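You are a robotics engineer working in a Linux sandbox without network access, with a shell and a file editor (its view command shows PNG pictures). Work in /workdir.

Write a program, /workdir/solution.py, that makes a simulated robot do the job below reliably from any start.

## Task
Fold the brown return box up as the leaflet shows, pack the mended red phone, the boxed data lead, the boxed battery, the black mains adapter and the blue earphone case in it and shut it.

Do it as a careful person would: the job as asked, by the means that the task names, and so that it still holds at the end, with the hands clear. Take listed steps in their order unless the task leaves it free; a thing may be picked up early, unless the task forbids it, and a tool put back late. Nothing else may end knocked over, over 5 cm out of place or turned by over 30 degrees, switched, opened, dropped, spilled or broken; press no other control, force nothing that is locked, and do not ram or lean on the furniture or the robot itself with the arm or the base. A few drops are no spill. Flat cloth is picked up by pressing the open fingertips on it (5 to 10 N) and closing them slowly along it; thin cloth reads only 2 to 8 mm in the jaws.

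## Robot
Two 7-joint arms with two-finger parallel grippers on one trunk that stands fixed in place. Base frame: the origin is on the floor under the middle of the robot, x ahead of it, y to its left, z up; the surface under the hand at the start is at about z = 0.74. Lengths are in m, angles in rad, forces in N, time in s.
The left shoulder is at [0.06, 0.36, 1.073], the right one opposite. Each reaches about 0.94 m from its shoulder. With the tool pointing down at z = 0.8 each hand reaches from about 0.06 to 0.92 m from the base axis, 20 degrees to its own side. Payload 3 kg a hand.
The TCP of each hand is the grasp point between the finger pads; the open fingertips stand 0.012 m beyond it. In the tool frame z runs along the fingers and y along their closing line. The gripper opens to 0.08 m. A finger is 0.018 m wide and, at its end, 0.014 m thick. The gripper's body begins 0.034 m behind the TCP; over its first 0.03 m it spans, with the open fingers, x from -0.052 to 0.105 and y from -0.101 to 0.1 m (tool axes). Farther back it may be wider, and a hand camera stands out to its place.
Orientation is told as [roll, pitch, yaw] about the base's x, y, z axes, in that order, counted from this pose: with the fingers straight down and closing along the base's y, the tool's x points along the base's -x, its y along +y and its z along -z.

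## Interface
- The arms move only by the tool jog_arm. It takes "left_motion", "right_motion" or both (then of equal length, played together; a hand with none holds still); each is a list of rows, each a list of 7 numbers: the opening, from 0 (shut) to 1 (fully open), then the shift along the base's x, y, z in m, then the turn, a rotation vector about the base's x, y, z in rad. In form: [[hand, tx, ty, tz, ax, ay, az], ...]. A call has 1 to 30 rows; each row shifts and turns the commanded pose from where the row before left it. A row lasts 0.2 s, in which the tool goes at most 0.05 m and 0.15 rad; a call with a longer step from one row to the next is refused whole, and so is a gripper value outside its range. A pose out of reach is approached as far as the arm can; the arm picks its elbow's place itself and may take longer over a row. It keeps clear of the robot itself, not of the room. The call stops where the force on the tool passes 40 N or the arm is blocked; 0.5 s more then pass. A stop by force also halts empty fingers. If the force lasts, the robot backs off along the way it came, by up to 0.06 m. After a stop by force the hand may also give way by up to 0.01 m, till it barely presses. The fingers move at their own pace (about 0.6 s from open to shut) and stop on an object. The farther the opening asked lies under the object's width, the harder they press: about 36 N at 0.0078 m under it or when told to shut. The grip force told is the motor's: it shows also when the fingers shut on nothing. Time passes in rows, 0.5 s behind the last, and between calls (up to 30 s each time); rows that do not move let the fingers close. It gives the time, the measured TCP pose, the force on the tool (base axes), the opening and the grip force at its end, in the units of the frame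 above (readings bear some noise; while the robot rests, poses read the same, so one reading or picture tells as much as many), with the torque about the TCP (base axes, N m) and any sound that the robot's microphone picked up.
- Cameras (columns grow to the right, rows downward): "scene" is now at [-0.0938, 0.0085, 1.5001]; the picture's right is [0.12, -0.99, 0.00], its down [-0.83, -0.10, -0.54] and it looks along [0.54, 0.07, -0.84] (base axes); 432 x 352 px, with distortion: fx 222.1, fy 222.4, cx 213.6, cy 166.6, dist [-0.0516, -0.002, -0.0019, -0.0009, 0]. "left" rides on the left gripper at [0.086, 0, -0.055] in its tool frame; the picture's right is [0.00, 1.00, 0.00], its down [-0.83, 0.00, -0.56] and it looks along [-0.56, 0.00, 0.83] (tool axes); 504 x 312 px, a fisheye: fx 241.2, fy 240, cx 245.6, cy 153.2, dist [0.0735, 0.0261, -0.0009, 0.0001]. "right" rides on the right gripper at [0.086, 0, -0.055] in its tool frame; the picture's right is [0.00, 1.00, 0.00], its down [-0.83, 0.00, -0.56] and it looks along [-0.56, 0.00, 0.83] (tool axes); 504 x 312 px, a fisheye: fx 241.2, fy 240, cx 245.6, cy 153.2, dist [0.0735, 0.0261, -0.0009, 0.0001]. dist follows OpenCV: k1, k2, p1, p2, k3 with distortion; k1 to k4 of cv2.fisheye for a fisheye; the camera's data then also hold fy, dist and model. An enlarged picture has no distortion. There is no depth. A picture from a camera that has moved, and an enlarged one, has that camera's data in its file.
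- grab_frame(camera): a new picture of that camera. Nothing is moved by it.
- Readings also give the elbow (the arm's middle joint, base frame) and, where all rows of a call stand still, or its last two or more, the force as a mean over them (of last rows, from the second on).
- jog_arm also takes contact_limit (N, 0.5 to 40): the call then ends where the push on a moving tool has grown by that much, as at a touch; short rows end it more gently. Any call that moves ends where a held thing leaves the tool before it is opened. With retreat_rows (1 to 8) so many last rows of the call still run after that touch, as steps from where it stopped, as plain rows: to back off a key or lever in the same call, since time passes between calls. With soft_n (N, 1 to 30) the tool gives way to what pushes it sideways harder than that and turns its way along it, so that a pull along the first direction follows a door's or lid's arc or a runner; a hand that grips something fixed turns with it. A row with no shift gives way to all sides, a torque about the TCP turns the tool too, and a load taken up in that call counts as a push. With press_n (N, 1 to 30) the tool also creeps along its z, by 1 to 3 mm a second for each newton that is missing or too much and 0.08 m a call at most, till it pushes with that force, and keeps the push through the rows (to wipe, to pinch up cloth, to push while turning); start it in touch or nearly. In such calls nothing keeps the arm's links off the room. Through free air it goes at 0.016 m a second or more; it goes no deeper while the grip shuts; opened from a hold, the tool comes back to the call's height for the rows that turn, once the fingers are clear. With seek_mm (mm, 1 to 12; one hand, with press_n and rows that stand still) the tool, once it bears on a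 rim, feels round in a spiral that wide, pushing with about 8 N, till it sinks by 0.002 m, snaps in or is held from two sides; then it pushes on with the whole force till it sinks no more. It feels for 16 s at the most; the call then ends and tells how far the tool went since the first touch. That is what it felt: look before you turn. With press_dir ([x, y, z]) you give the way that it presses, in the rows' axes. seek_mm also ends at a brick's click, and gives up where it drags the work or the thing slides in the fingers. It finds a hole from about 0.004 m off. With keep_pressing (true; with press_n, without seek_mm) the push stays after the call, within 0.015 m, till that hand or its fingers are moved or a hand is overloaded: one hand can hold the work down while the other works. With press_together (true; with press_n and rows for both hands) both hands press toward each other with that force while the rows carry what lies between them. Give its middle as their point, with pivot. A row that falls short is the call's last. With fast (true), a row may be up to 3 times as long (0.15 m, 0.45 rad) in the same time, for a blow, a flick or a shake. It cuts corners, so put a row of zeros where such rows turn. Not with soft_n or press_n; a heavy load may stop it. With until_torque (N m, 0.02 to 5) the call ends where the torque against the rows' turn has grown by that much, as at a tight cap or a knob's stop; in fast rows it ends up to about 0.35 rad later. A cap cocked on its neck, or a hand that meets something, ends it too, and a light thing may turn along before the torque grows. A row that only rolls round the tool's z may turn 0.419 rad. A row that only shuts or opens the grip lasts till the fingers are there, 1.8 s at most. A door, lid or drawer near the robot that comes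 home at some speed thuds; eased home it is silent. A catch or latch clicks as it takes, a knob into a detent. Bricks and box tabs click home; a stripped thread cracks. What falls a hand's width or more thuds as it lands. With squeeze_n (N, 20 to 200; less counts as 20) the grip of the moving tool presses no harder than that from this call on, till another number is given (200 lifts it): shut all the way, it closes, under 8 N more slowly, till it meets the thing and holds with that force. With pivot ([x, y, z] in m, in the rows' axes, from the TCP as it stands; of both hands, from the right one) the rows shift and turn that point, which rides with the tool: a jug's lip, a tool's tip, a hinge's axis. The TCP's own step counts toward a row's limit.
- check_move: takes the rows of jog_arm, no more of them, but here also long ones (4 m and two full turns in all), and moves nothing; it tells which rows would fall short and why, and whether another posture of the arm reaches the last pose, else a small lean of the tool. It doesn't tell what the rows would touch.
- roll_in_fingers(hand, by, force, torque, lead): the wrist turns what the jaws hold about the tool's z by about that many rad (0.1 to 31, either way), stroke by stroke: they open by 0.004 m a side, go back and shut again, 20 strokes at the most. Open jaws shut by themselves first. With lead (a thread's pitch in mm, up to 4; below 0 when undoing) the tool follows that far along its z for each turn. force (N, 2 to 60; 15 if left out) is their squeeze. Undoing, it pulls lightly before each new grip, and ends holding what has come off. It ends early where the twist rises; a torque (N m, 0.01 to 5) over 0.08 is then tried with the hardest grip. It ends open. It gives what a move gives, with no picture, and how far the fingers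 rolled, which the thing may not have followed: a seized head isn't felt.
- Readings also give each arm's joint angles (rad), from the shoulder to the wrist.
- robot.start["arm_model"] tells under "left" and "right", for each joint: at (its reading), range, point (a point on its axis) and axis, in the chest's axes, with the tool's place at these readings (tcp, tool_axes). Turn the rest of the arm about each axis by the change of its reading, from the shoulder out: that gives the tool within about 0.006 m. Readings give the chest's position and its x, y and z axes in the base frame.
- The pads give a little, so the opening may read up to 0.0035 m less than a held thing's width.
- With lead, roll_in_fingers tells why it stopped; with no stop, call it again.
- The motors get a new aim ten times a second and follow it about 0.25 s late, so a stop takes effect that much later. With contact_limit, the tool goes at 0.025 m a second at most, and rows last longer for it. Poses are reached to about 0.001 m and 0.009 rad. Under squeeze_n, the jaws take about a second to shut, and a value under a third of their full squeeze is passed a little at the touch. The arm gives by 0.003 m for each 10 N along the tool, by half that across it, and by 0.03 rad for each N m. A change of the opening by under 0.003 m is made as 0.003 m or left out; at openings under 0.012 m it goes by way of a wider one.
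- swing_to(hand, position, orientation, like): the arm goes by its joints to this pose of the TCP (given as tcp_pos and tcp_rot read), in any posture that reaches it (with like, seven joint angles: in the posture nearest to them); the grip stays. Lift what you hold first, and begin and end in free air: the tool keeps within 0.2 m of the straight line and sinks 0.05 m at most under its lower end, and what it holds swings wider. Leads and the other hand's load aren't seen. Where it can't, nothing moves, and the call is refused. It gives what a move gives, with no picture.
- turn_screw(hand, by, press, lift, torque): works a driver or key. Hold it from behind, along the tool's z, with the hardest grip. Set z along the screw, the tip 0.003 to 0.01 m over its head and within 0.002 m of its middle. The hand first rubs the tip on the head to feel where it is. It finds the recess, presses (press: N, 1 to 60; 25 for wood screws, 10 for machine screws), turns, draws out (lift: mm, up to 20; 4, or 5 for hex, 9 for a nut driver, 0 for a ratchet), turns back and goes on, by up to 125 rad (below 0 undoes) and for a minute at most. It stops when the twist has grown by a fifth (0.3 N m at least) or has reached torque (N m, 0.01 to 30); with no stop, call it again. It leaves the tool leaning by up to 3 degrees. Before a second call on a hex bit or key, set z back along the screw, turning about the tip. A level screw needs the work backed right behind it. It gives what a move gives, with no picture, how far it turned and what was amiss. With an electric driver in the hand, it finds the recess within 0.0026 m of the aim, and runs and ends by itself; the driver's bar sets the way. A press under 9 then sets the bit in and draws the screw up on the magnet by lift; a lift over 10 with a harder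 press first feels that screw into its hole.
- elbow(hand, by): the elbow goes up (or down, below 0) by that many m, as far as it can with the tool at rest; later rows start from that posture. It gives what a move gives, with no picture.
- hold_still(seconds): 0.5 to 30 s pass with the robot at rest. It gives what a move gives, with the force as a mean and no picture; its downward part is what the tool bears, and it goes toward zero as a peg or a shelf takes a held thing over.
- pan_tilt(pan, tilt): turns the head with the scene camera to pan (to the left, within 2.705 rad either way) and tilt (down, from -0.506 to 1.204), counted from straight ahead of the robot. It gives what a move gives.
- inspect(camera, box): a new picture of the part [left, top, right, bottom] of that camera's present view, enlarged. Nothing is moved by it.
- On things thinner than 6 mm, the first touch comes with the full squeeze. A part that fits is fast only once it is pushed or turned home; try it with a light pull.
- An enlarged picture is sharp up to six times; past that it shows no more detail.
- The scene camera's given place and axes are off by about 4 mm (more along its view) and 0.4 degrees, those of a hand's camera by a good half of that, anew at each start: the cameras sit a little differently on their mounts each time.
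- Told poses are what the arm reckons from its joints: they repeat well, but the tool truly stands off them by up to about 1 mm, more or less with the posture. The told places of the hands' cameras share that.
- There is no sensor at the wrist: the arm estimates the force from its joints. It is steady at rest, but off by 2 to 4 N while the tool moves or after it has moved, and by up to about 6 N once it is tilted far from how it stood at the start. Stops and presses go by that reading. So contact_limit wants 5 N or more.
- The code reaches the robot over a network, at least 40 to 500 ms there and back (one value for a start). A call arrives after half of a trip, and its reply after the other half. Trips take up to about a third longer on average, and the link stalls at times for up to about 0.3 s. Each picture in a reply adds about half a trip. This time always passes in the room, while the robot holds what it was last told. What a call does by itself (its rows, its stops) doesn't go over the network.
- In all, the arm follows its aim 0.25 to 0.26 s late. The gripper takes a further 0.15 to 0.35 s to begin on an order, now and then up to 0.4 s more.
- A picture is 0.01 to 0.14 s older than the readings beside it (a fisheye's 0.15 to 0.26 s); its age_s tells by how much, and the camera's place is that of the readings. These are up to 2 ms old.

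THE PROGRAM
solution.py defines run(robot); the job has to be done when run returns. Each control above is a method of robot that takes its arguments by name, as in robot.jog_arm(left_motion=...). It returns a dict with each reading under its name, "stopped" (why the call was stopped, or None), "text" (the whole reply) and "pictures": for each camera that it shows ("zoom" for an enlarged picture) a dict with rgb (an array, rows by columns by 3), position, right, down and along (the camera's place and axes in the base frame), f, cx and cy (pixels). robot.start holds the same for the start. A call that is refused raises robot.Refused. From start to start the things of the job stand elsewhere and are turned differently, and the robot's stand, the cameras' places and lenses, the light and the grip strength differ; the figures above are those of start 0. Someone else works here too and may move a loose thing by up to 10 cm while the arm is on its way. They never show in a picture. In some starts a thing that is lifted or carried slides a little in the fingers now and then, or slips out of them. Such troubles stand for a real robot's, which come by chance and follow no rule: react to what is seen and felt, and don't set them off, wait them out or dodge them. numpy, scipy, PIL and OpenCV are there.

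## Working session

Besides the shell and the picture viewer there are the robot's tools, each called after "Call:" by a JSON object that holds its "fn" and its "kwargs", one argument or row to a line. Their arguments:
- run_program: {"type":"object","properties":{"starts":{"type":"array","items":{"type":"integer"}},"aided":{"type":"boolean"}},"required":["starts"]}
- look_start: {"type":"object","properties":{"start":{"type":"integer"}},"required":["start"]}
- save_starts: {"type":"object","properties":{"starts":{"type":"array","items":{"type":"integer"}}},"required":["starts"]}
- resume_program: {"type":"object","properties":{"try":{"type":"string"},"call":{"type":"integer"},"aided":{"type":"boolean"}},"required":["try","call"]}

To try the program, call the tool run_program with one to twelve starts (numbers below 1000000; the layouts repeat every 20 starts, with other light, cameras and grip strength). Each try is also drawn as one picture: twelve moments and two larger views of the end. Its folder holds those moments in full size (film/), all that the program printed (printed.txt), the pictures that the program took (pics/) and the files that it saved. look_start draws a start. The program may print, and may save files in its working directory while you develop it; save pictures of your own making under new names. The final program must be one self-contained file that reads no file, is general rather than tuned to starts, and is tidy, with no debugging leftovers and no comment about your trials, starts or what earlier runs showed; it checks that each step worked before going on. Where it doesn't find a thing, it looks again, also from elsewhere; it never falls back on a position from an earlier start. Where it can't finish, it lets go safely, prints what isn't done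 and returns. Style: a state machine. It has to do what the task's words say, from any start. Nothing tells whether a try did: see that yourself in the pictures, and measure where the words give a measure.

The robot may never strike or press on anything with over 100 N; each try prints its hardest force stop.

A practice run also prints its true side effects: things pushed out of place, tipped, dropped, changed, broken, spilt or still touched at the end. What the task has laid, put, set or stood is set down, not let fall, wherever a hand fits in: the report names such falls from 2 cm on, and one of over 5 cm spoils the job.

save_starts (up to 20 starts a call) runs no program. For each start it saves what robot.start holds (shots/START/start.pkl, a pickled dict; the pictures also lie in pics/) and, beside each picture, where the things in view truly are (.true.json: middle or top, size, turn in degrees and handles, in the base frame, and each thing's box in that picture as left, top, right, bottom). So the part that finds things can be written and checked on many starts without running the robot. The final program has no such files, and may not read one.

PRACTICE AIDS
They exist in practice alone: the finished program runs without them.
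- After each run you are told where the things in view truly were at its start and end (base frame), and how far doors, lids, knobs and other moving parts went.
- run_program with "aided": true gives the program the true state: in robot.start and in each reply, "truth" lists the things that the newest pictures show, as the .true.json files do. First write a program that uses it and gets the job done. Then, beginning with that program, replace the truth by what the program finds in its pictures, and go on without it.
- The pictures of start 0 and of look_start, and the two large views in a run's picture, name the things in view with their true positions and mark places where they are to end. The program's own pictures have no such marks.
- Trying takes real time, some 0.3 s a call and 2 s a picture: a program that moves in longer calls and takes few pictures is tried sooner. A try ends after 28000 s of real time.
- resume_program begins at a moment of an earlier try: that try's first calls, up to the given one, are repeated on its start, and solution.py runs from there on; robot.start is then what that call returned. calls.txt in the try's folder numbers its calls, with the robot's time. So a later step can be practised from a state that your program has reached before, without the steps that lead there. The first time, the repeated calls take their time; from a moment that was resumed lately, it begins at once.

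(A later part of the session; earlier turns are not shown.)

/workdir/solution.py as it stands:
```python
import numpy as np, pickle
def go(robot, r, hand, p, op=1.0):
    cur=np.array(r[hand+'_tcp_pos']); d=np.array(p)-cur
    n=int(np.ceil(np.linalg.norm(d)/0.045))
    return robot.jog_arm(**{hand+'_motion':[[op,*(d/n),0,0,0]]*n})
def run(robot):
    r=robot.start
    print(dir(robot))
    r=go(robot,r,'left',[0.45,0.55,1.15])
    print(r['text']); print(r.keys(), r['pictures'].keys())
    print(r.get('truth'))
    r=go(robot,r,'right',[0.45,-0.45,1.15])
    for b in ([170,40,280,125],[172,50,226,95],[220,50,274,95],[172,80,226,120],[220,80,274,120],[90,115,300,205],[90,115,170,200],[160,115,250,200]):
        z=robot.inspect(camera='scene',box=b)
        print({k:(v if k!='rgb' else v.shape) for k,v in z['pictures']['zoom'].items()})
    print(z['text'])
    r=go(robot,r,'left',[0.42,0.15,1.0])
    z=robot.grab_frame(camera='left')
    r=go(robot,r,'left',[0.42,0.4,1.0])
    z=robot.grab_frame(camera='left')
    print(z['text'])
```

View /workdir/v/leaf.png

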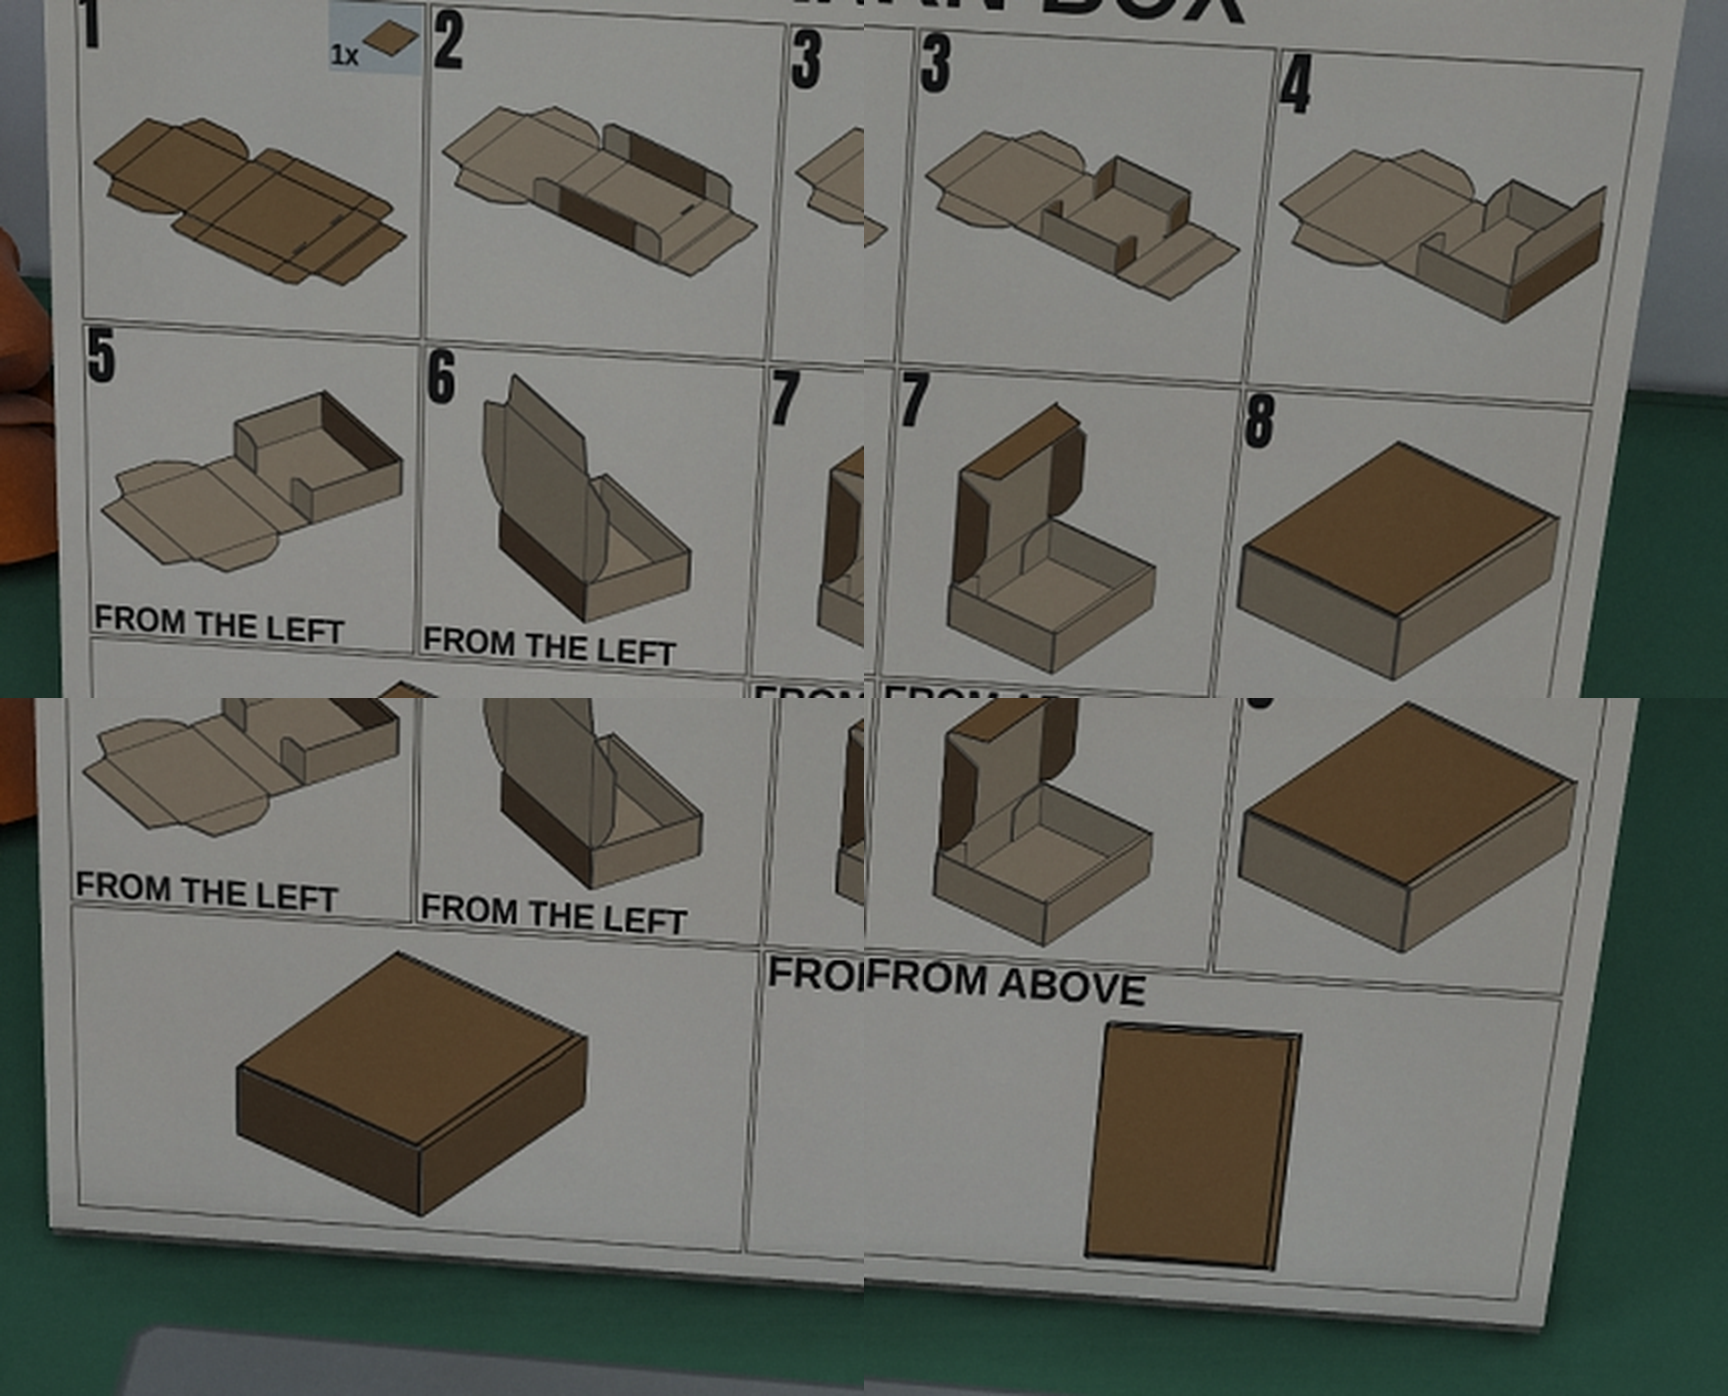

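View /workdir/v/blank.png

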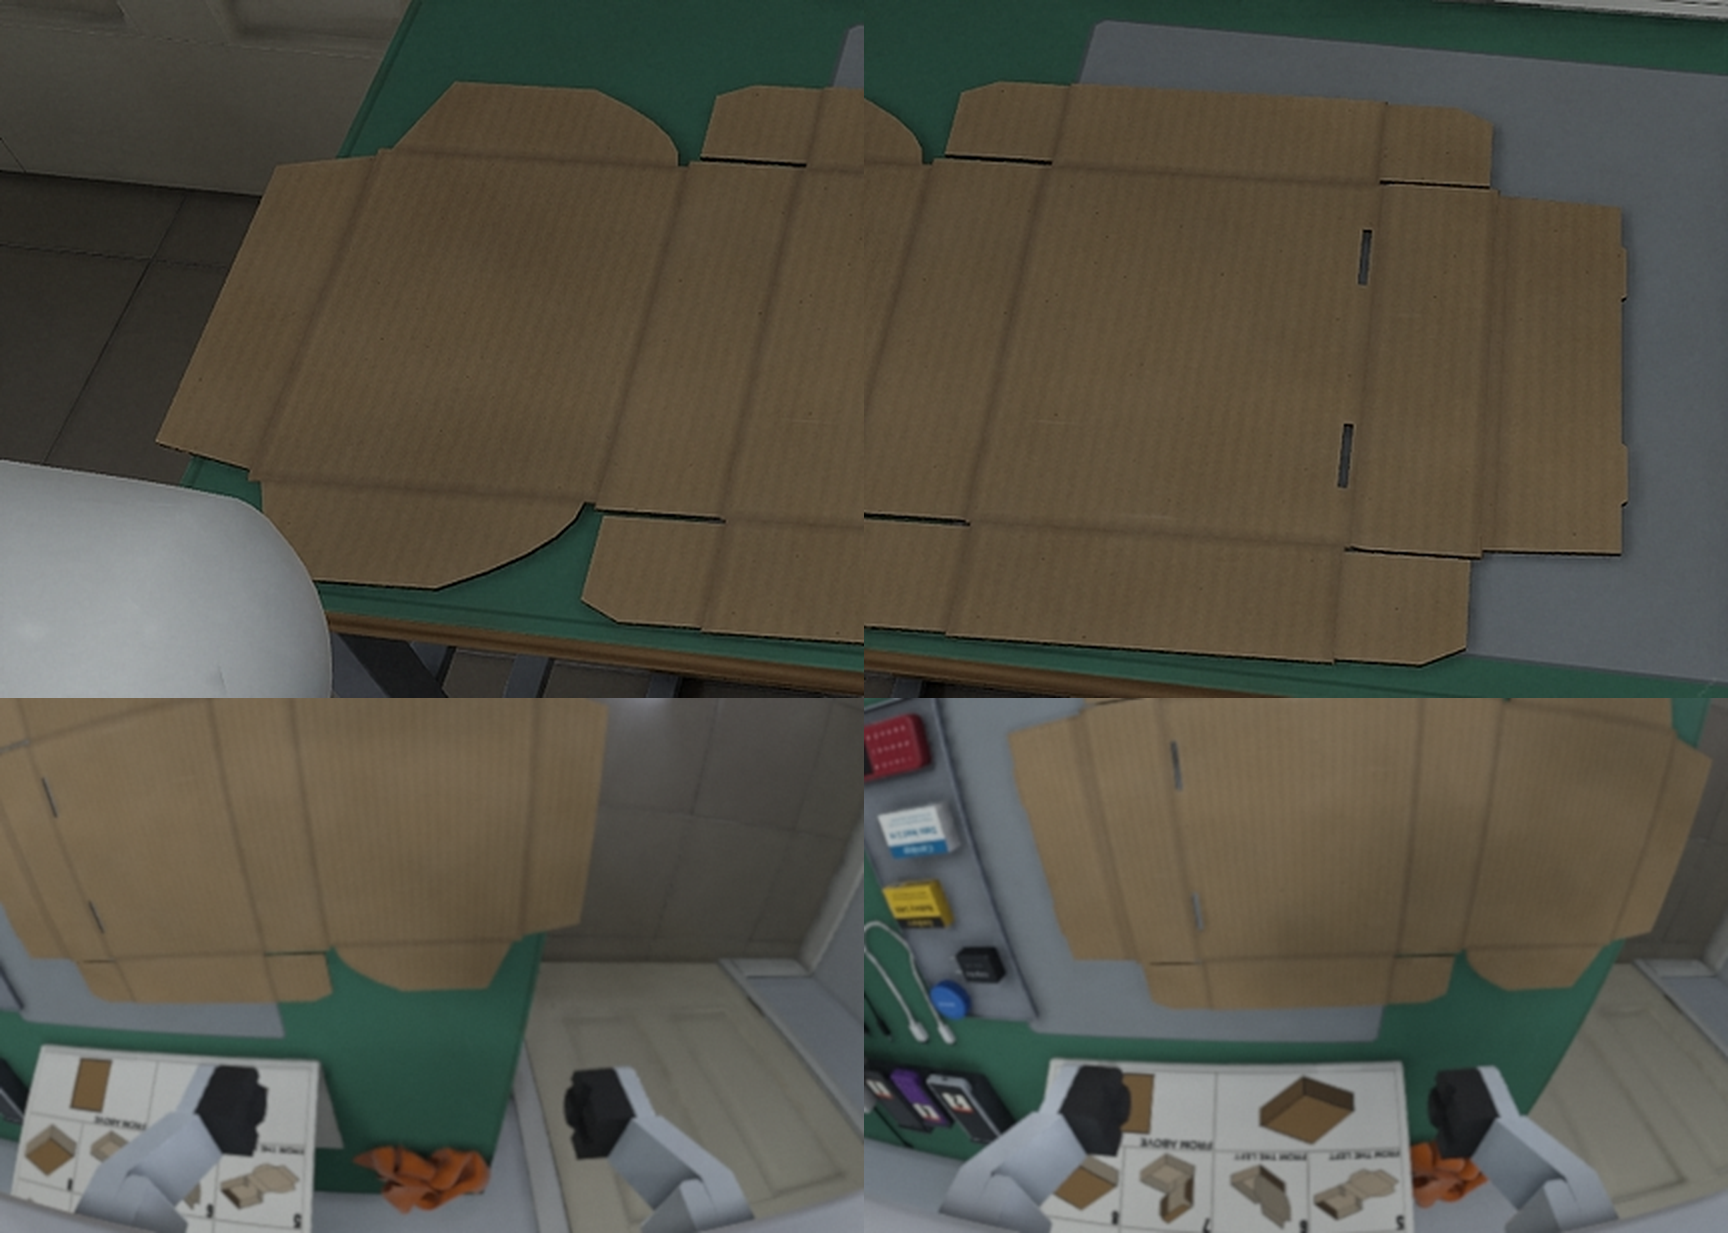

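```bash
cd /workdir; python3 - <<'E'
import json,pickle,numpy as np,collections
P=collections.defaultdict(list)
for i in range(20):
    T={}
    for c in ['scene','left','right']:
        for t in json.load(open(f'shots/{i}/pics/000_{c}.true.json'))['things']:
            T[t['name']]=t
    b=T['brown return box']; 
    # better yaw
    a=np.radians(b['yaw'])
    R=np.array([[np.cos(a),np.sin(a),0],[-np.sin(a),np.cos(a),0],[0,0,1]])
    c=np.array(b['centre'])
    for n,t in T.items():
        if 'pivot' in t:
            P[n].append(np.r_[R@(np.array(t['centre'])-c),R@(np.array(t['pivot'])-c),R@np.array(t['axis']),R@(np.array(t.get('handles',[c])[0])-c)])
np.set_printoptions(precision=4,suppress=True,linewidth=200)
for n,v in sorted(P.items()): print(n[17:].ljust(18),len(v),np.mean(v,0))
E
sed -n 24p runs/002_start0/printed.txt | python3 -c "
import sys
for t in eval(sys.stdin.read()): print(t)"
```

```text
back wall          14 [ 0.0002  0.1222  0.      0.0001  0.0917  0.      1.0002 -0.0011  0.      0.      0.      0.    ]
front wall         14 [ 0.     -0.1224  0.     -0.0001 -0.0916  0.     -1.0014  0.0018  0.      0.      0.      0.    ]
inner wall         7 [-0.0007 -0.1895  0.     -0.0003 -0.1595  0.     -1.0011  0.0029  0.     -0.0005 -0.2118  0.    ]
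left back ear      3 [-0.1415  0.1184  0.     -0.1423  0.0887  0.      1.0006 -0.0038  0.     -0.1297  0.1405  0.    ]
left front ear     4 [-0.1426 -0.1171  0.     -0.1433 -0.0877  0.     -0.9993  0.0053  0.     -0.1309 -0.1395  0.    ]
left lid wing      1 [-0.1293  0.2436  0.     -0.1056  0.2397  0.      0.0115  0.996   0.     -0.1505  0.2593  0.    ]
left side          8 [-0.1424  0.0003  0.     -0.1114  0.0002  0.      0.0013  1.0002  0.      0.      0.      0.    ]
lid                1 [ 0.0012  0.2396  0.      0.0005  0.1521  0.      0.996  -0.0115  0.      0.      0.      0.    ]
right back ear     17 [ 0.1423  0.1174  0.      0.1431  0.0878  0.      1.0007 -0.0021  0.      0.1381  0.1399  0.    ]
right front ear    13 [ 0.1419 -0.1178  0.      0.1427 -0.0886  0.     -1.0013  0.0026  0.      0.1376 -0.1404  0.    ]
right lid wing     1 [ 0.1286  0.2431  0.      0.105   0.24    0.      0.0084 -0.9985  0.      0.1496  0.2587  0.    ]
right side         17 [ 0.1422 -0.0003  0.      0.1116 -0.0003  0.     -0.0017 -1.0012  0.      0.      0.      0.    ]
wall top           9 [-0.0002 -0.1561  0.     -0.0001 -0.1527  0.     -1.0007  0.0022  0.      0.      0.      0.    ]
{'name': 'brown return box', 'centre': [0.434, 0.16, 0.741], 'size': [0.223, 0.183, 0.003], 'yaw': 3.0, 'tilt': 0, 'foot_top_z': [0.74, 0.743]}
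{'name': 'mended red phone', 'centre': [0.329, -0.192, 0.752], 'size': [0.102, 0.043, 0.016], 'yaw': -90.0, 'tilt': 0, 'foot_top_z': [0.744, 0.76]}
{'name': 'brown return box inside', 'top': [0.434, 0.162, 0.743], 'size': [0.196, 0.146], 'yaw': 3.0}
{'name': 'boxed data lead', 'centre': [0.404, -0.174, 0.752], 'size': [0.072, 0.042, 0.017], 'yaw': -90.0, 'tilt': 0, 'foot_top_z': [0.744, 0.761]}
{'name': 'boxed battery', 'centre': [0.478, -0.212, 0.752], 'size': [0.066, 0.046, 0.016], 'yaw': -90.0, 'tilt': 0, 'foot_top_z': [0.744, 0.76]}
{'name': 'black mains adapter', 'centre': [0.549, -0.168, 0.754], 'size': [0.06, 0.036, 0.02], 'yaw': -90.0, 'tilt': 0, 'foot_top_z': [0.744, 0.764]}
{'name': 'blue earphone case', 'centre': [0.599, -0.23, 0.753], 'size': [0.048, 0.048, 0.018], 'yaw': -90.0, 'tilt': 0, 'foot_top_z': [0.744, 0.762]}
{'name': 'grey goods tray', 'centre': [0.461, -0.192, 0.744], 'size': [0.14, 0.34, 0.009], 'yaw': -90.0, 'tilt': 0, 'foot_top_z': [0.74, 0.749]}
{'name': 'white charging lead', 'centre': [0.567, -0.31, 0.742], 'corners': [[0.511, -0.287, 0.742], [0.514, -0.337, 0.742], [0.647, -0.336, 0.744], [0.647, -0.284, 0.744]], 'top_z': 0.744}
{'name': 'black charging lead', 'centre': [0.567, -0.434, 0.742], 'corners': [[0.512, -0.411, 0.742], [0.514, -0.461, 0.742], [0.647, -0.46, 0.744], [0.647, -0.408, 0.744]], 'top_z': 0.744}
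{'name': 'small flat plug', 'centre': [0.666, -0.284, 0.744], 'size': [0.012, 0.008, 0.042], 'yaw': -90.0, 'tilt': 90, 'foot_top_z': [0.74, 0.748]}
{'name': 'wide plug', 'centre': [0.667, -0.336, 0.744], 'size': [0.016, 0.009, 0.044], 'yaw': -90.0, 'tilt': 90, 'foot_top_z': [0.74, 0.749]}
{'name': 'brown return box inner wall', 'centre': [0.443, -0.029, 0.741], 'handles': [[0.444, -0.051, 0.741]], 'moves': 'turns', 'axis': [-1.0, -0.05, 0.0], 'pivot': [0.441, 0.001, 0.741], 'now': -0.0, 'shut_open': [90.0, 0.0]}
{'name': 'round pin plug', 'centre': [0.67, -0.408, 0.744], 'size': [0.009, 0.009, 0.049], 'yaw': -90.0, 'tilt': 90, 'foot_top_z': [0.74, 0.749]}
{'name': 'brown return box wall top', 'centre': [0.441, 0.004, 0.741], 'moves': 'turns', 'axis': [-1.0, -0.05, 0.0], 'pivot': [0.441, 0.008, 0.741], 'now': -0.0, 'shut_open': [90.0, 0.0]}
{'name': 'wide plug', 'centre': [0.667, -0.46, 0.744], 'size': [0.016, 0.009, 0.044], 'yaw': -90.0, 'tilt': 90, 'foot_top_z': [0.74, 0.749]}
```

```bash
cd /workdir; cat > vis.py <<'E'
import numpy as np, cv2, json
from PIL import Image
def load(path):
    d=json.load(open(path.replace('.png','.json')))
    d['rgb']=np.array(Image.open(path).convert('RGB'))
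    return d
def project(p,X):
    X=np.asarray(X,float)-np.array(p['position'])
    x=X@np.array(p['right']); y=X@np.array(p['down']); z=X@np.array(p['along'])
    fy=p.get('fy',p['f']); m=p.get('model')
    if m=='fisheye':
        r=np.hypot(x,y); th=np.arctan2(r,z); k=p['dist']
        t=th*(1+k[0]*th**2+k[1]*th**4+k[2]*th**6+k[3]*th**8)
        s=t/np.maximum(r,1e-12); a,b=x*s,y*s
    else:
        a,b=x/z,y/z
        if m=='radial':
            k1,k2,p1,p2,k3=p['dist']; r2=a*a+b*b; g=1+k1*r2+k2*r2*r2+k3*r2**3
            a,b=a*g+2*p1*a*b+p2*(r2+2*a*a),b*g+p1*(r2+2*b*b)+2*p2*a*b
    return np.stack([p['f']*a+p['cx'],fy*b+p['cy']],-1)
def ortho(p,c,yaw,ur,vr,z,res=0.0005):
    # rows: +u up ; columns: +v left
    u=np.arange(ur[1],ur[0],-res); v=np.arange(vr[1],vr[0],-res)
    U,V=np.meshgrid(u,v,indexing='ij')
    X=np.stack([c[0]+U*np.cos(yaw)-V*np.sin(yaw),c[1]+U*np.sin(yaw)+V*np.cos(yaw),np.full_like(U,z)],-1)
    q=project(p,X).astype(np.float32)
    return cv2.remap(p['rgb'],q[...,0],q[...,1],cv2.INTER_CUBIC)
def montage(paths,out,cols=3,w=None,labels=True):
    ims=[Image.open(p).convert('RGB') if isinstance(p,str) else Image.fromarray(p) for p in paths]
    if w: ims=[im.resize((w,int(im.size[1]*w/im.size[0])),Image.LANCZOS) for im in ims]
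    W=max(i.size[0] for i in ims); H=max(i.size[1] for i in ims)
    M=Image.new('RGB',(W*cols,H*((len(ims)+cols-1)//cols)))
    from PIL import ImageDraw
    for j,im in enumerate(ims):
        if labels and isinstance(paths[j],str): ImageDraw.Draw(im).text((3,3),paths[j].split('/')[-1][:-4],fill=(255,255,0))
        M.paste(im,((j%cols)*W,(j//cols)*H))
    M.save(out)
E
python3 - <<'E'
import sys; sys.path.insert(0,'/workdir')
from vis import *
d='/workdir/runs/002_start0/pics/'
a=ortho(load(d+'010_zoom.png'),(0.434,0.16),np.radians(2.7),(-0.2,0.2),(-0.26,0.42),0.743,0.0004)
b=ortho(load(d+'011_zoom.png'),(0.434,0.16),np.radians(2.7),(-0.2,0.2),(-0.26,0.42),0.743,0.0004)
m=b.sum(2)>0; m[:,:700]=False; a[m]=b[m]
a=np.clip(a*1.6,0,255).astype(np.uint8)
for v in np.arange(-0.25,0.42,0.05):
    x=int(round((0.42-v)/0.0004)); cv2.line(a,(x,0),(x,15),(255,255,0)); cv2.putText(a,f'{v:.2f}',(x+2,25),0,0.4,(255,255,0))
for u in np.arange(-0.15,0.2,0.05):
    y=int(round((0.2-u)/0.0004)); cv2.line(a,(0,y),(15,y),(255,255,0)); cv2.putText(a,f'{u:.2f}',(17,y),0,0.4,(255,255,0))
Image.fromarray(a).save('/workdir/v/ortho.png')
E
```

```text
(no output)
```

View /workdir/v/ortho.png

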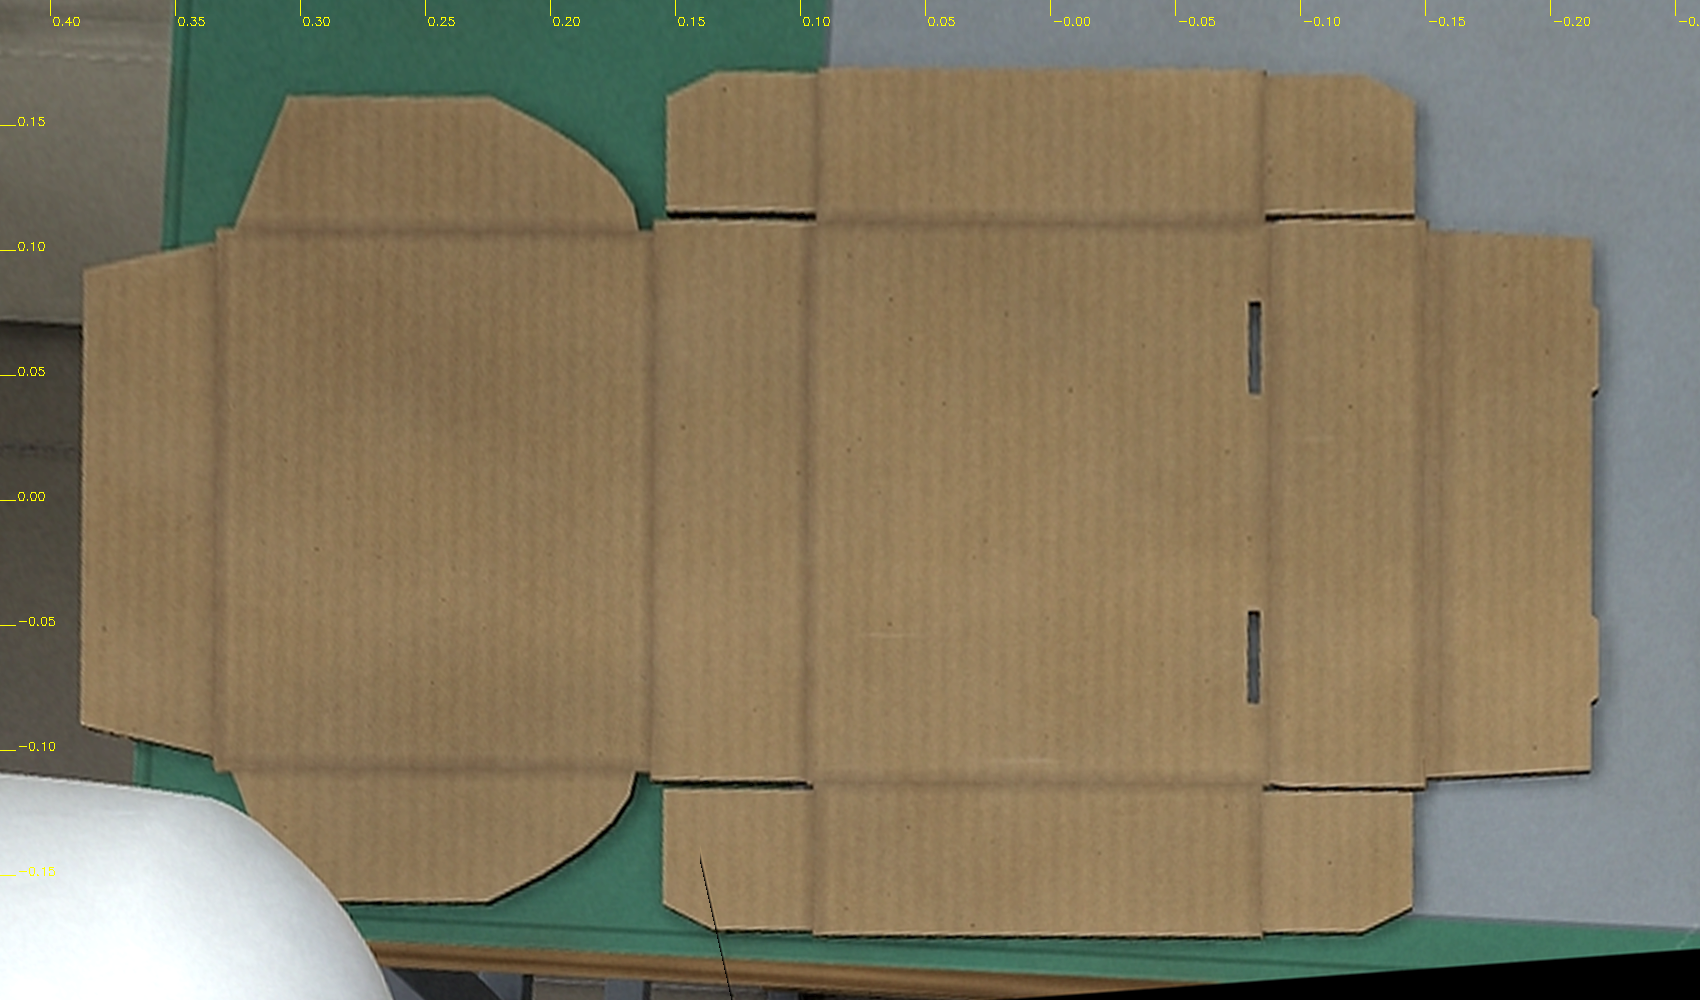

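```bash
cd /workdir; cat > lib.py <<'E'
import numpy as np, cv2, pickle
from scipy.spatial.transform import Rotation as Rot, Slerp
np.set_printoptions(precision=4,suppress=True,linewidth=200)
R0=np.diag([-1.,1,-1])
rad=np.radians
def rx(a): return Rot.from_rotvec([rad(a),0,0]).as_matrix()
def ry(a): return Rot.from_rotvec([0,rad(a),0]).as_matrix()
def rz(a): return Rot.from_rotvec([0,0,rad(a)]).as_matrix()
def A(*x): return np.array(x,float)
class Bot:
    def __init__(s,robot):
        s.robot=robot; s.r=robot.start; s.op={h:min(1,round(s.r[h+'_width']/0.08,2)) for h in('left','right')}
        s.T={}; s.take(s.r)
    def take(s,r):
        if 'left_tcp_pos' in r: s.r=r
        for t in r.get('truth') or []: s.T[t['name'].replace('brown return box ','')]=t
        s.last=r
        return r
    def pos(s,h): return np.array(s.r[h+'_tcp_pos'])
    def rot(s,h): return Rot.from_euler('xyz',s.r[h+'_tcp_rot']).as_matrix()@R0
    def force(s,h): return np.array(s.r[h+'_force'])
    def rows(s,paths,step=0.04,turn=0.13):
        # paths: hand -> list of (p,R,op); equal lengths
        cur={h:(s.pos(h),s.rot(h)) for h in paths}; out={h:[] for h in paths}
        for k in range(len(next(iter(paths.values())))):
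            n=1; seg={}
            for h in paths:
                w=paths[h][k]; p=cur[h][0] if w[0] is None else np.array(w[0],float); R=cur[h][1] if len(w)<2 or w[1] is None else w[1]
                if len(w)>2 and w[2] is not None: s.op[h]=w[2]
                d=p-cur[h][0]; v=Rot.from_matrix(R@cur[h][1].T).as_rotvec()
                n=max(n,int(np.ceil(np.linalg.norm(d)/step)),int(np.ceil(np.linalg.norm(v)/turn))); seg[h]=(d,v); cur[h]=(p,R)
            for h in paths: out[h]+=[[s.op[h],*map(float,seg[h][0]/n),*map(float,seg[h][1]/n)]]*n
        return out
    def move(s,left=None,right=None,step=0.04,turn=0.13,**kw):
        paths={h:p for h,p in(('left',left),('right',right)) if p is not None}
        rows=s.rows(paths,step,turn); n=len(next(iter(rows.values())))
        for i in range(0,n,30):
            r=s.take(s.robot.jog_arm(**{h+'_motion':v[i:i+30] for h,v in rows.items()},**kw))
            if r['stopped']: print('  STOP',r['stopped']); break
        extra=[l for l in r['text'].split('\n') if not l.startswith(('left','right','chest','head','clock'))]
        if extra: print('  TEXT',extra)
        return r
    def go(s,h,p=None,R=None,op=None,**kw): return s.move(**{h:[(p,R,op)]},**kw)
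    def path(s,h,w,**kw): return s.move(**{h:w},**kw)
    def jog(s,h,rows,**kw):
        r=s.take(s.robot.jog_arm(**{h+'_motion':[[s.op[h],*map(float,x)] for x in rows]},**kw))
        extra=[l for l in r['text'].split('\n') if not l.startswith(('left','right','chest','head','clock'))]
        if extra: print('  TEXT',extra)
        return r
    def snap(s,c='scene'): return s.take(s.robot.grab_frame(camera=c))['pictures'][c]
    def zoom(s,box,c='scene'): return s.take(s.robot.inspect(camera=c,box=[int(b) for b in box]))['pictures']['zoom']
    def wait(s,t=0.5): return s.take(s.robot.hold_still(seconds=t))
    def frame(s):
        b=s.T['brown return box']; yaw=b['yaw']
        s.c=A(*b['centre'][:2],0.74); s.yaw=yaw; s.Q=rz(yaw)
    def W(s,u,v,z): return s.c+s.Q@A(u,v,z)
    def B(s,p): return s.Q.T@(np.array(p)-s.c)
    def show(s,tag,h=None):
        t=''
        for k in ([h] if h else ['left','right']): t+=f" {k[0]} {s.B(s.pos(k))} F {s.Q.T@s.force(k)} w {s.r[k+'_width']}"
        print(f"{tag} t={s.r['clock']}",t)
    def angles(s):
        tr=s.last.get('truth') or []
        b=[t for t in tr if t['name']=='brown return box']
        print('   ',{t['name'][17:]:t['now'] for t in tr if 'now' in t and abs(t['now'])>0.4},[(t['centre'],t['yaw'],t['tilt']) for t in b])
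E
cat > mk.sh <<'E'
#!/bin/bash
cat /workdir/lib.py - > /workdir/solution.py
E
chmod +x mk.sh; ./mk.sh <<'E'
def run(robot):
    b=Bot(robot); b.frame()
    # look at the right hand from the left camera and the scene camera
    b.move(left=[(A(0.45,0.55,1.15),R0)],right=[(A(0.30,-0.02,1.10),rz(0)@R0)])
    p=b.snap()
    def zoom_at(X,half):
        X=np.array(X)-p['position']; u=p['f']*(X@p['right'])/(X@p['along'])+p['cx']; v=p['f']*(X@p['down'])/(X@p['along'])+p['cy']
        b.zoom([u-half,v-half*.81,u+half,v+half*.81])
    # fingers level, pointing to +y, flat side to the camera
    d=A(0.39,0,-0.40); d/=np.linalg.norm(d)
    z=A(0,1,0)
    for x in (-d,np.cross(z,d),d):
        R=np.stack([x,np.cross(z,x),z],1)
        b.go('right',A(0.30,0.0,1.10),R,1.0); b.show('pose','right'); print(b.rot('right')-R)
        zoom_at(A(0.30,-0.05,1.10),70)
        zoom_at(A(0.30,-0.01,1.10),36)
        b.go('right',op=0.0); b.wait(1)
        zoom_at(A(0.30,-0.01,1.10),36)
E
```

```text
(no output)
```

Call:
{"fn": "run_program", "kwargs": {
  "starts": [0],
  "aided": true
}}

```text
start 0: the program ran to its end; ended at 25 s after 20 calls; force stops 0; side effects: none; picture: runs/003_start0/film.png
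truly, at the start (base frame, m): brown return box middle [0.434, 0.16, 0.741], turned 3.0 degrees; mended red phone middle [0.329, -0.192, 0.752], turned -90.0 degrees; brown return box inside top [0.434, 0.162, 0.743], turned 3.0 degrees; boxed data lead middle [0.404, -0.174, 0.752], turned -90.0 degrees; boxed battery middle [0.478, -0.212, 0.752], turned -90.0 degrees; black mains adapter middle [0.549, -0.168, 0.754], turned -90.0 degrees; blue earphone case middle [0.599, -0.23, 0.753], turned -90.0 degrees; box leaflet middle [0.789, 0.08, 0.873], turned -89.0 degrees; grey goods tray middle [0.461, -0.192, 0.744], turned -90.0 degrees; white charging lead middle [0.567, -0.31, 0.742]; brown return box right side middle [0.576, 0.167, 0.741], turned to 0.0 degrees (shut 90.0, open 0.0); black charging lead middle [0.567, -0.434, 0.742]; brown return box right front ear middle [0.581, 0.049, 0.741], turned to -0.0 degrees (shut 90.0, open 0.0); small flat plug middle [0.666, -0.284, 0.744], turned -90.0 degrees; wide plug middle [0.667, -0.336, 0.744], turned -90.0 degrees; brown return box right back ear middle [0.57, 0.284, 0.741], turned to 0.0 degrees (shut 90.0, open 0.0)
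truly, at the end (base frame, m): brown return box middle [0.434, 0.16, 0.741], turned 3.0 degrees; mended red phone middle [0.329, -0.192, 0.752], turned -90.0 degrees; brown return box inside top [0.434, 0.162, 0.743], turned 3.0 degrees; boxed data lead middle [0.404, -0.174, 0.752], turned -90.0 degrees; boxed battery middle [0.478, -0.212, 0.752], turned -90.0 degrees; black mains adapter middle [0.549, -0.168, 0.754], turned -90.0 degrees; blue earphone case middle [0.599, -0.23, 0.753], turned -90.0 degrees; brown return box left front ear middle [0.298, 0.036, 0.741], turned to -0.0 degrees (shut 90.0, open 0.0); brown return box wall top middle [0.441, 0.004, 0.741], turned to -0.0 degrees (shut 90.0, open 0.0); brown return box front wall middle [0.44, 0.038, 0.741], turned to -0.0 degrees (shut 90.0, open 0.0); brown return box inner wall middle [0.443, -0.029, 0.741], turned to -0.0 degrees (shut 90.0, open 0.0); brown return box left side middle [0.292, 0.153, 0.741], turned to 0.0 degrees (shut 90.0, open 0.0); brown return box lid flap middle [0.418, 0.511, 0.741], turned to -0.0 degrees (shut 90.0, open 0.0); brown return box lid middle [0.423, 0.399, 0.741], turned to 0.0 degrees (shut 90.0, open 0.0); grey goods tray middle [0.461, -0.192, 0.744], turned -90.0 degrees; brown return box right lid wing middle [0.554, 0.409, 0.741], turned to 0.0 degrees (shut 90.0, open 0.0)
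truly, parts that move: brown return box right side turns from 90 (shut) to 0 (open) degrees: 0 at the start, 0 to 0 on the way, 0 at the end; brown return box right front ear turns from 90 (shut) to 0 (open) degrees: -0 at the start, -0 to -0 on the way, -0 at the end; brown return box right back ear turns from 90 (shut) to 0 (open) degrees: 0 at the start, 0 to 0 on the way, 0 at the end; brown return box left front ear turns from 90 (shut) to 0 (open) degrees: -0 at the start, -0 to -0 on the way, -0 at the end; brown return box inner wall turns from 90 (shut) to 0 (open) degrees: -0 at the start, -0 to -0 on the way, -0 at the end; brown return box wall top turns from 90 (shut) to 0 (open) degrees: -0 at the start, -0 to -0 on the way, -0 at the end; brown return box front wall turns from 90 (shut) to 0 (open) degrees: -0 at the start, -0 to -0 on the way, -0 at the end; brown return box left side turns from 90 (shut) to 0 (open) degrees: 0 at the start, 0 to 0 on the way, 0 at the end
pose t=6.7  r [-0.1419 -0.1529  0.3604] F [-2.8638 -3.0543 -1.7   ] w 0.08
[[ 0.0007  0.0007 -0.0004]
 [-0.0049 -0.0042 -0.    ]
 [ 0.0007 -0.0007  0.0064]]
pose t=14.1  r [-0.1415 -0.1531  0.3603] F [-2.1543 -2.8912 -1.2   ] w 0.0795
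[[ 0.003  -0.003   0.0059]
 [ 0.0043  0.004  -0.    ]
 [-0.003  -0.003   0.0001]]
pose t=21.6  r [-0.1415 -0.1531  0.3604] F [-2.1329 -4.3944 -1.8   ] w 0.0798
[[ 0.0057  0.0056  0.0005]
 [-0.0032 -0.0025 -0.    ]
 [ 0.0056 -0.0057 -0.0041]]
```

```bash
cd /workdir; python3 - <<'E'
from vis import *
import glob
montage(sorted(glob.glob('runs/003_start0/pics/*zoom.png')),'v/m.png',3,540)
E
```

```text
(no output)
```

View /workdir/v/m.png

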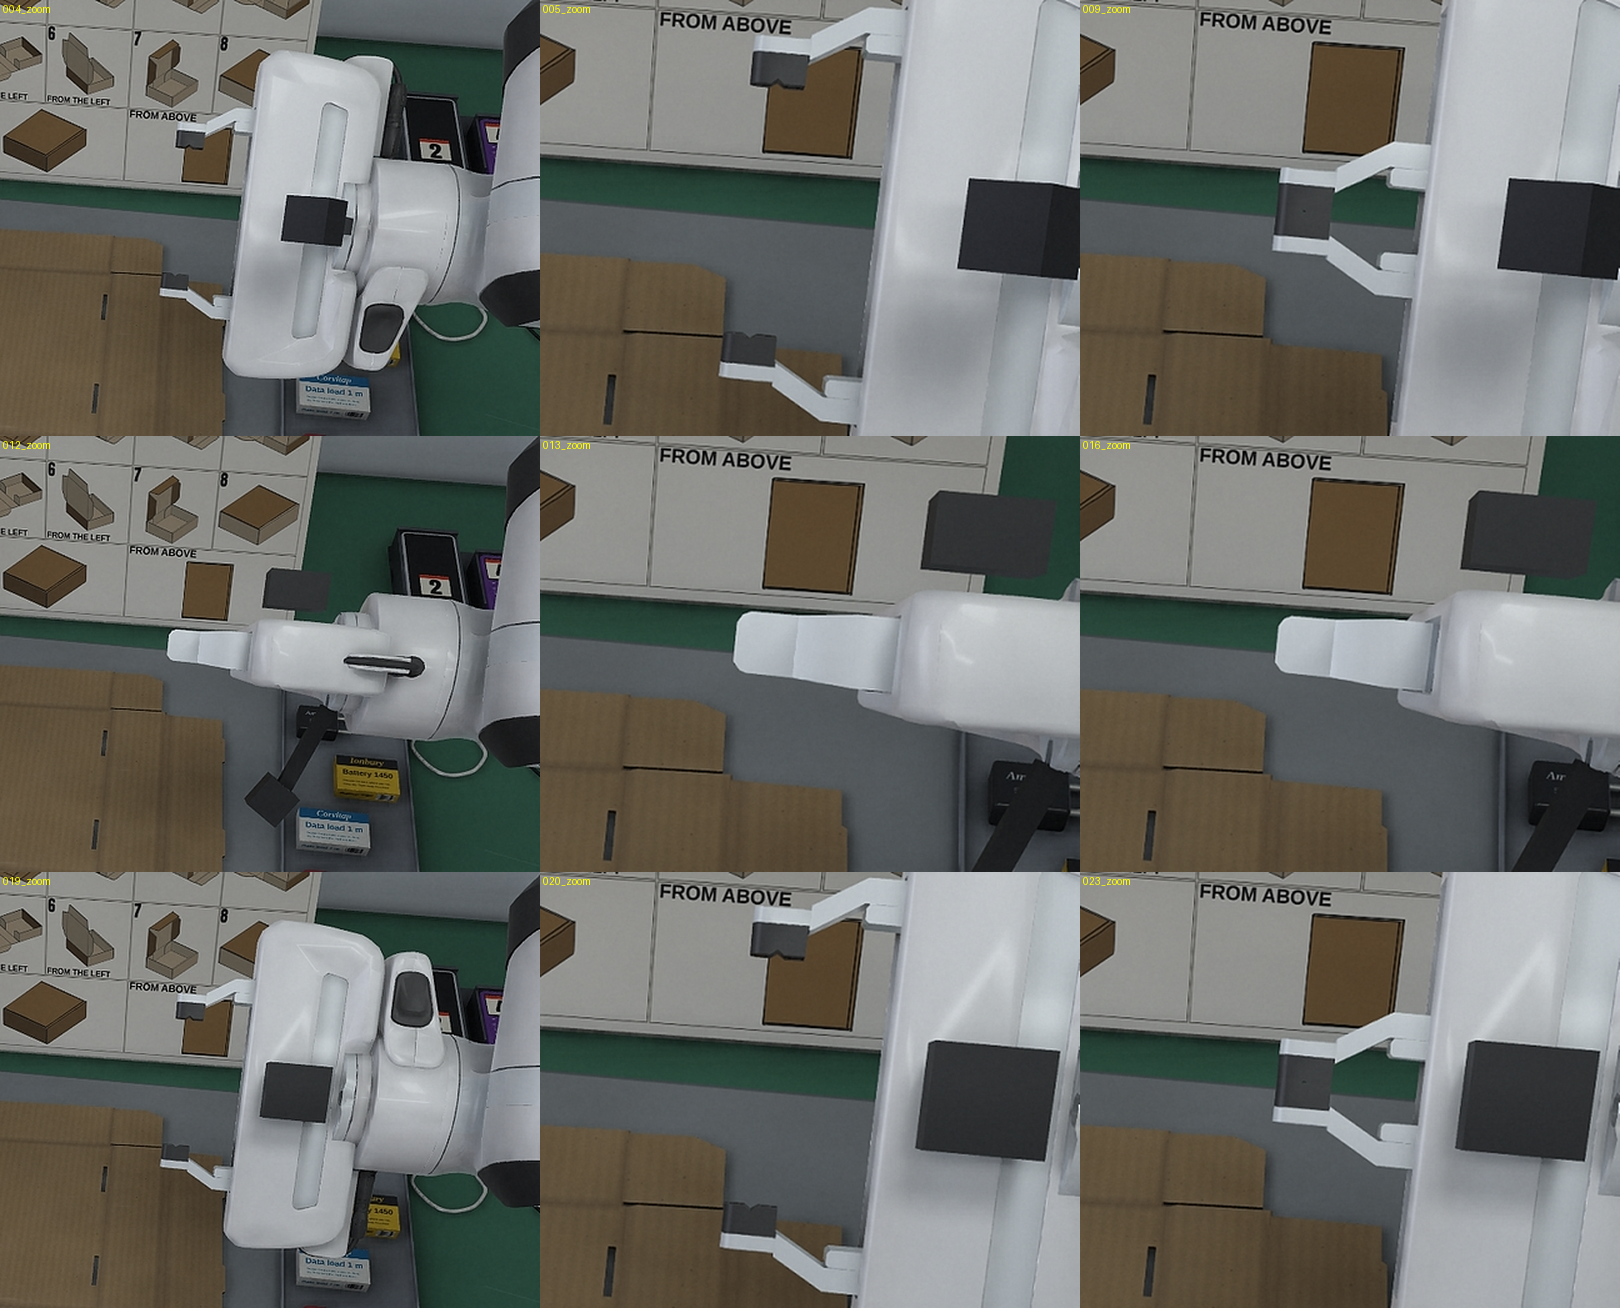

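```bash
cd /workdir; cat >> lib.py <<'E'
    def view(s,X,half=60):
        p=s.robot.start['pictures'].get('scene') if not hasattr(s,'cam') else s.cam
        if p is None or 'model' not in p: p=s.cam=s.snap()
        X=np.array(X)-p['position']; u=p['f']*(X@p['right'])/(X@p['along'])+p['cx']; v=p['f']*(X@p['down'])/(X@p['along'])+p['cy']
        z=s.zoom([max(0,u-half),max(0,v-half*.81),u+half,v+half*.81]); s.angles(); return z
E
./mk.sh <<'E'
def run(robot):
    b=Bot(robot); b.frame(); b.yaw=2.7; b.Q=rz(2.7); Q=b.Q; W=b.W
    RL=Q@rx(-20)@R0; RR=Q@rx(15)@R0
    b.move(left=[(W(-0.02,0.06,0.20),RL,0)],right=[(W(0.19,-0.15,0.2),RR,0)])
    b.move(left=[(W(-0.02,0.06,0.03),RL,0)],right=[(W(0.195,-0.03,0.1),Q@R0,0)])
    b.go('left',W(-0.02,0.06,0.0),contact_limit=8); b.show('touch')
    b.jog('left',[[0]*6]*5,press_n=15,press_dir=[0,0,-1],keep_pressing=True); b.show('press')
    b.go('right',W(0.195,-0.03,0.03))
    b.go('right',W(0.195,-0.03,0.0),contact_limit=5,step=0.003); b.show('table')
    z=b.B(b.pos('right'))[2]
    b.go('right',W(0.195,-0.03,z+0.001)); b.show('up')
    b.go('right',W(0.17,-0.03,z+0.001),contact_limit=5,step=0.002); b.show('edge')
    b.view(W(0.1,0,0))
    p=b.B(b.pos('right')); r=0.0615
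    for a in (5,10,20,30,45):
        b.go('right',W(p[0]-r*(1-np.cos(rad(a)))-0.0005,-0.03,p[2]+r*np.sin(rad(a))),step=0.003); b.show(f'a{a}')
        b.view(W(0.1,0,0))
E
```

```text
(no output)
```

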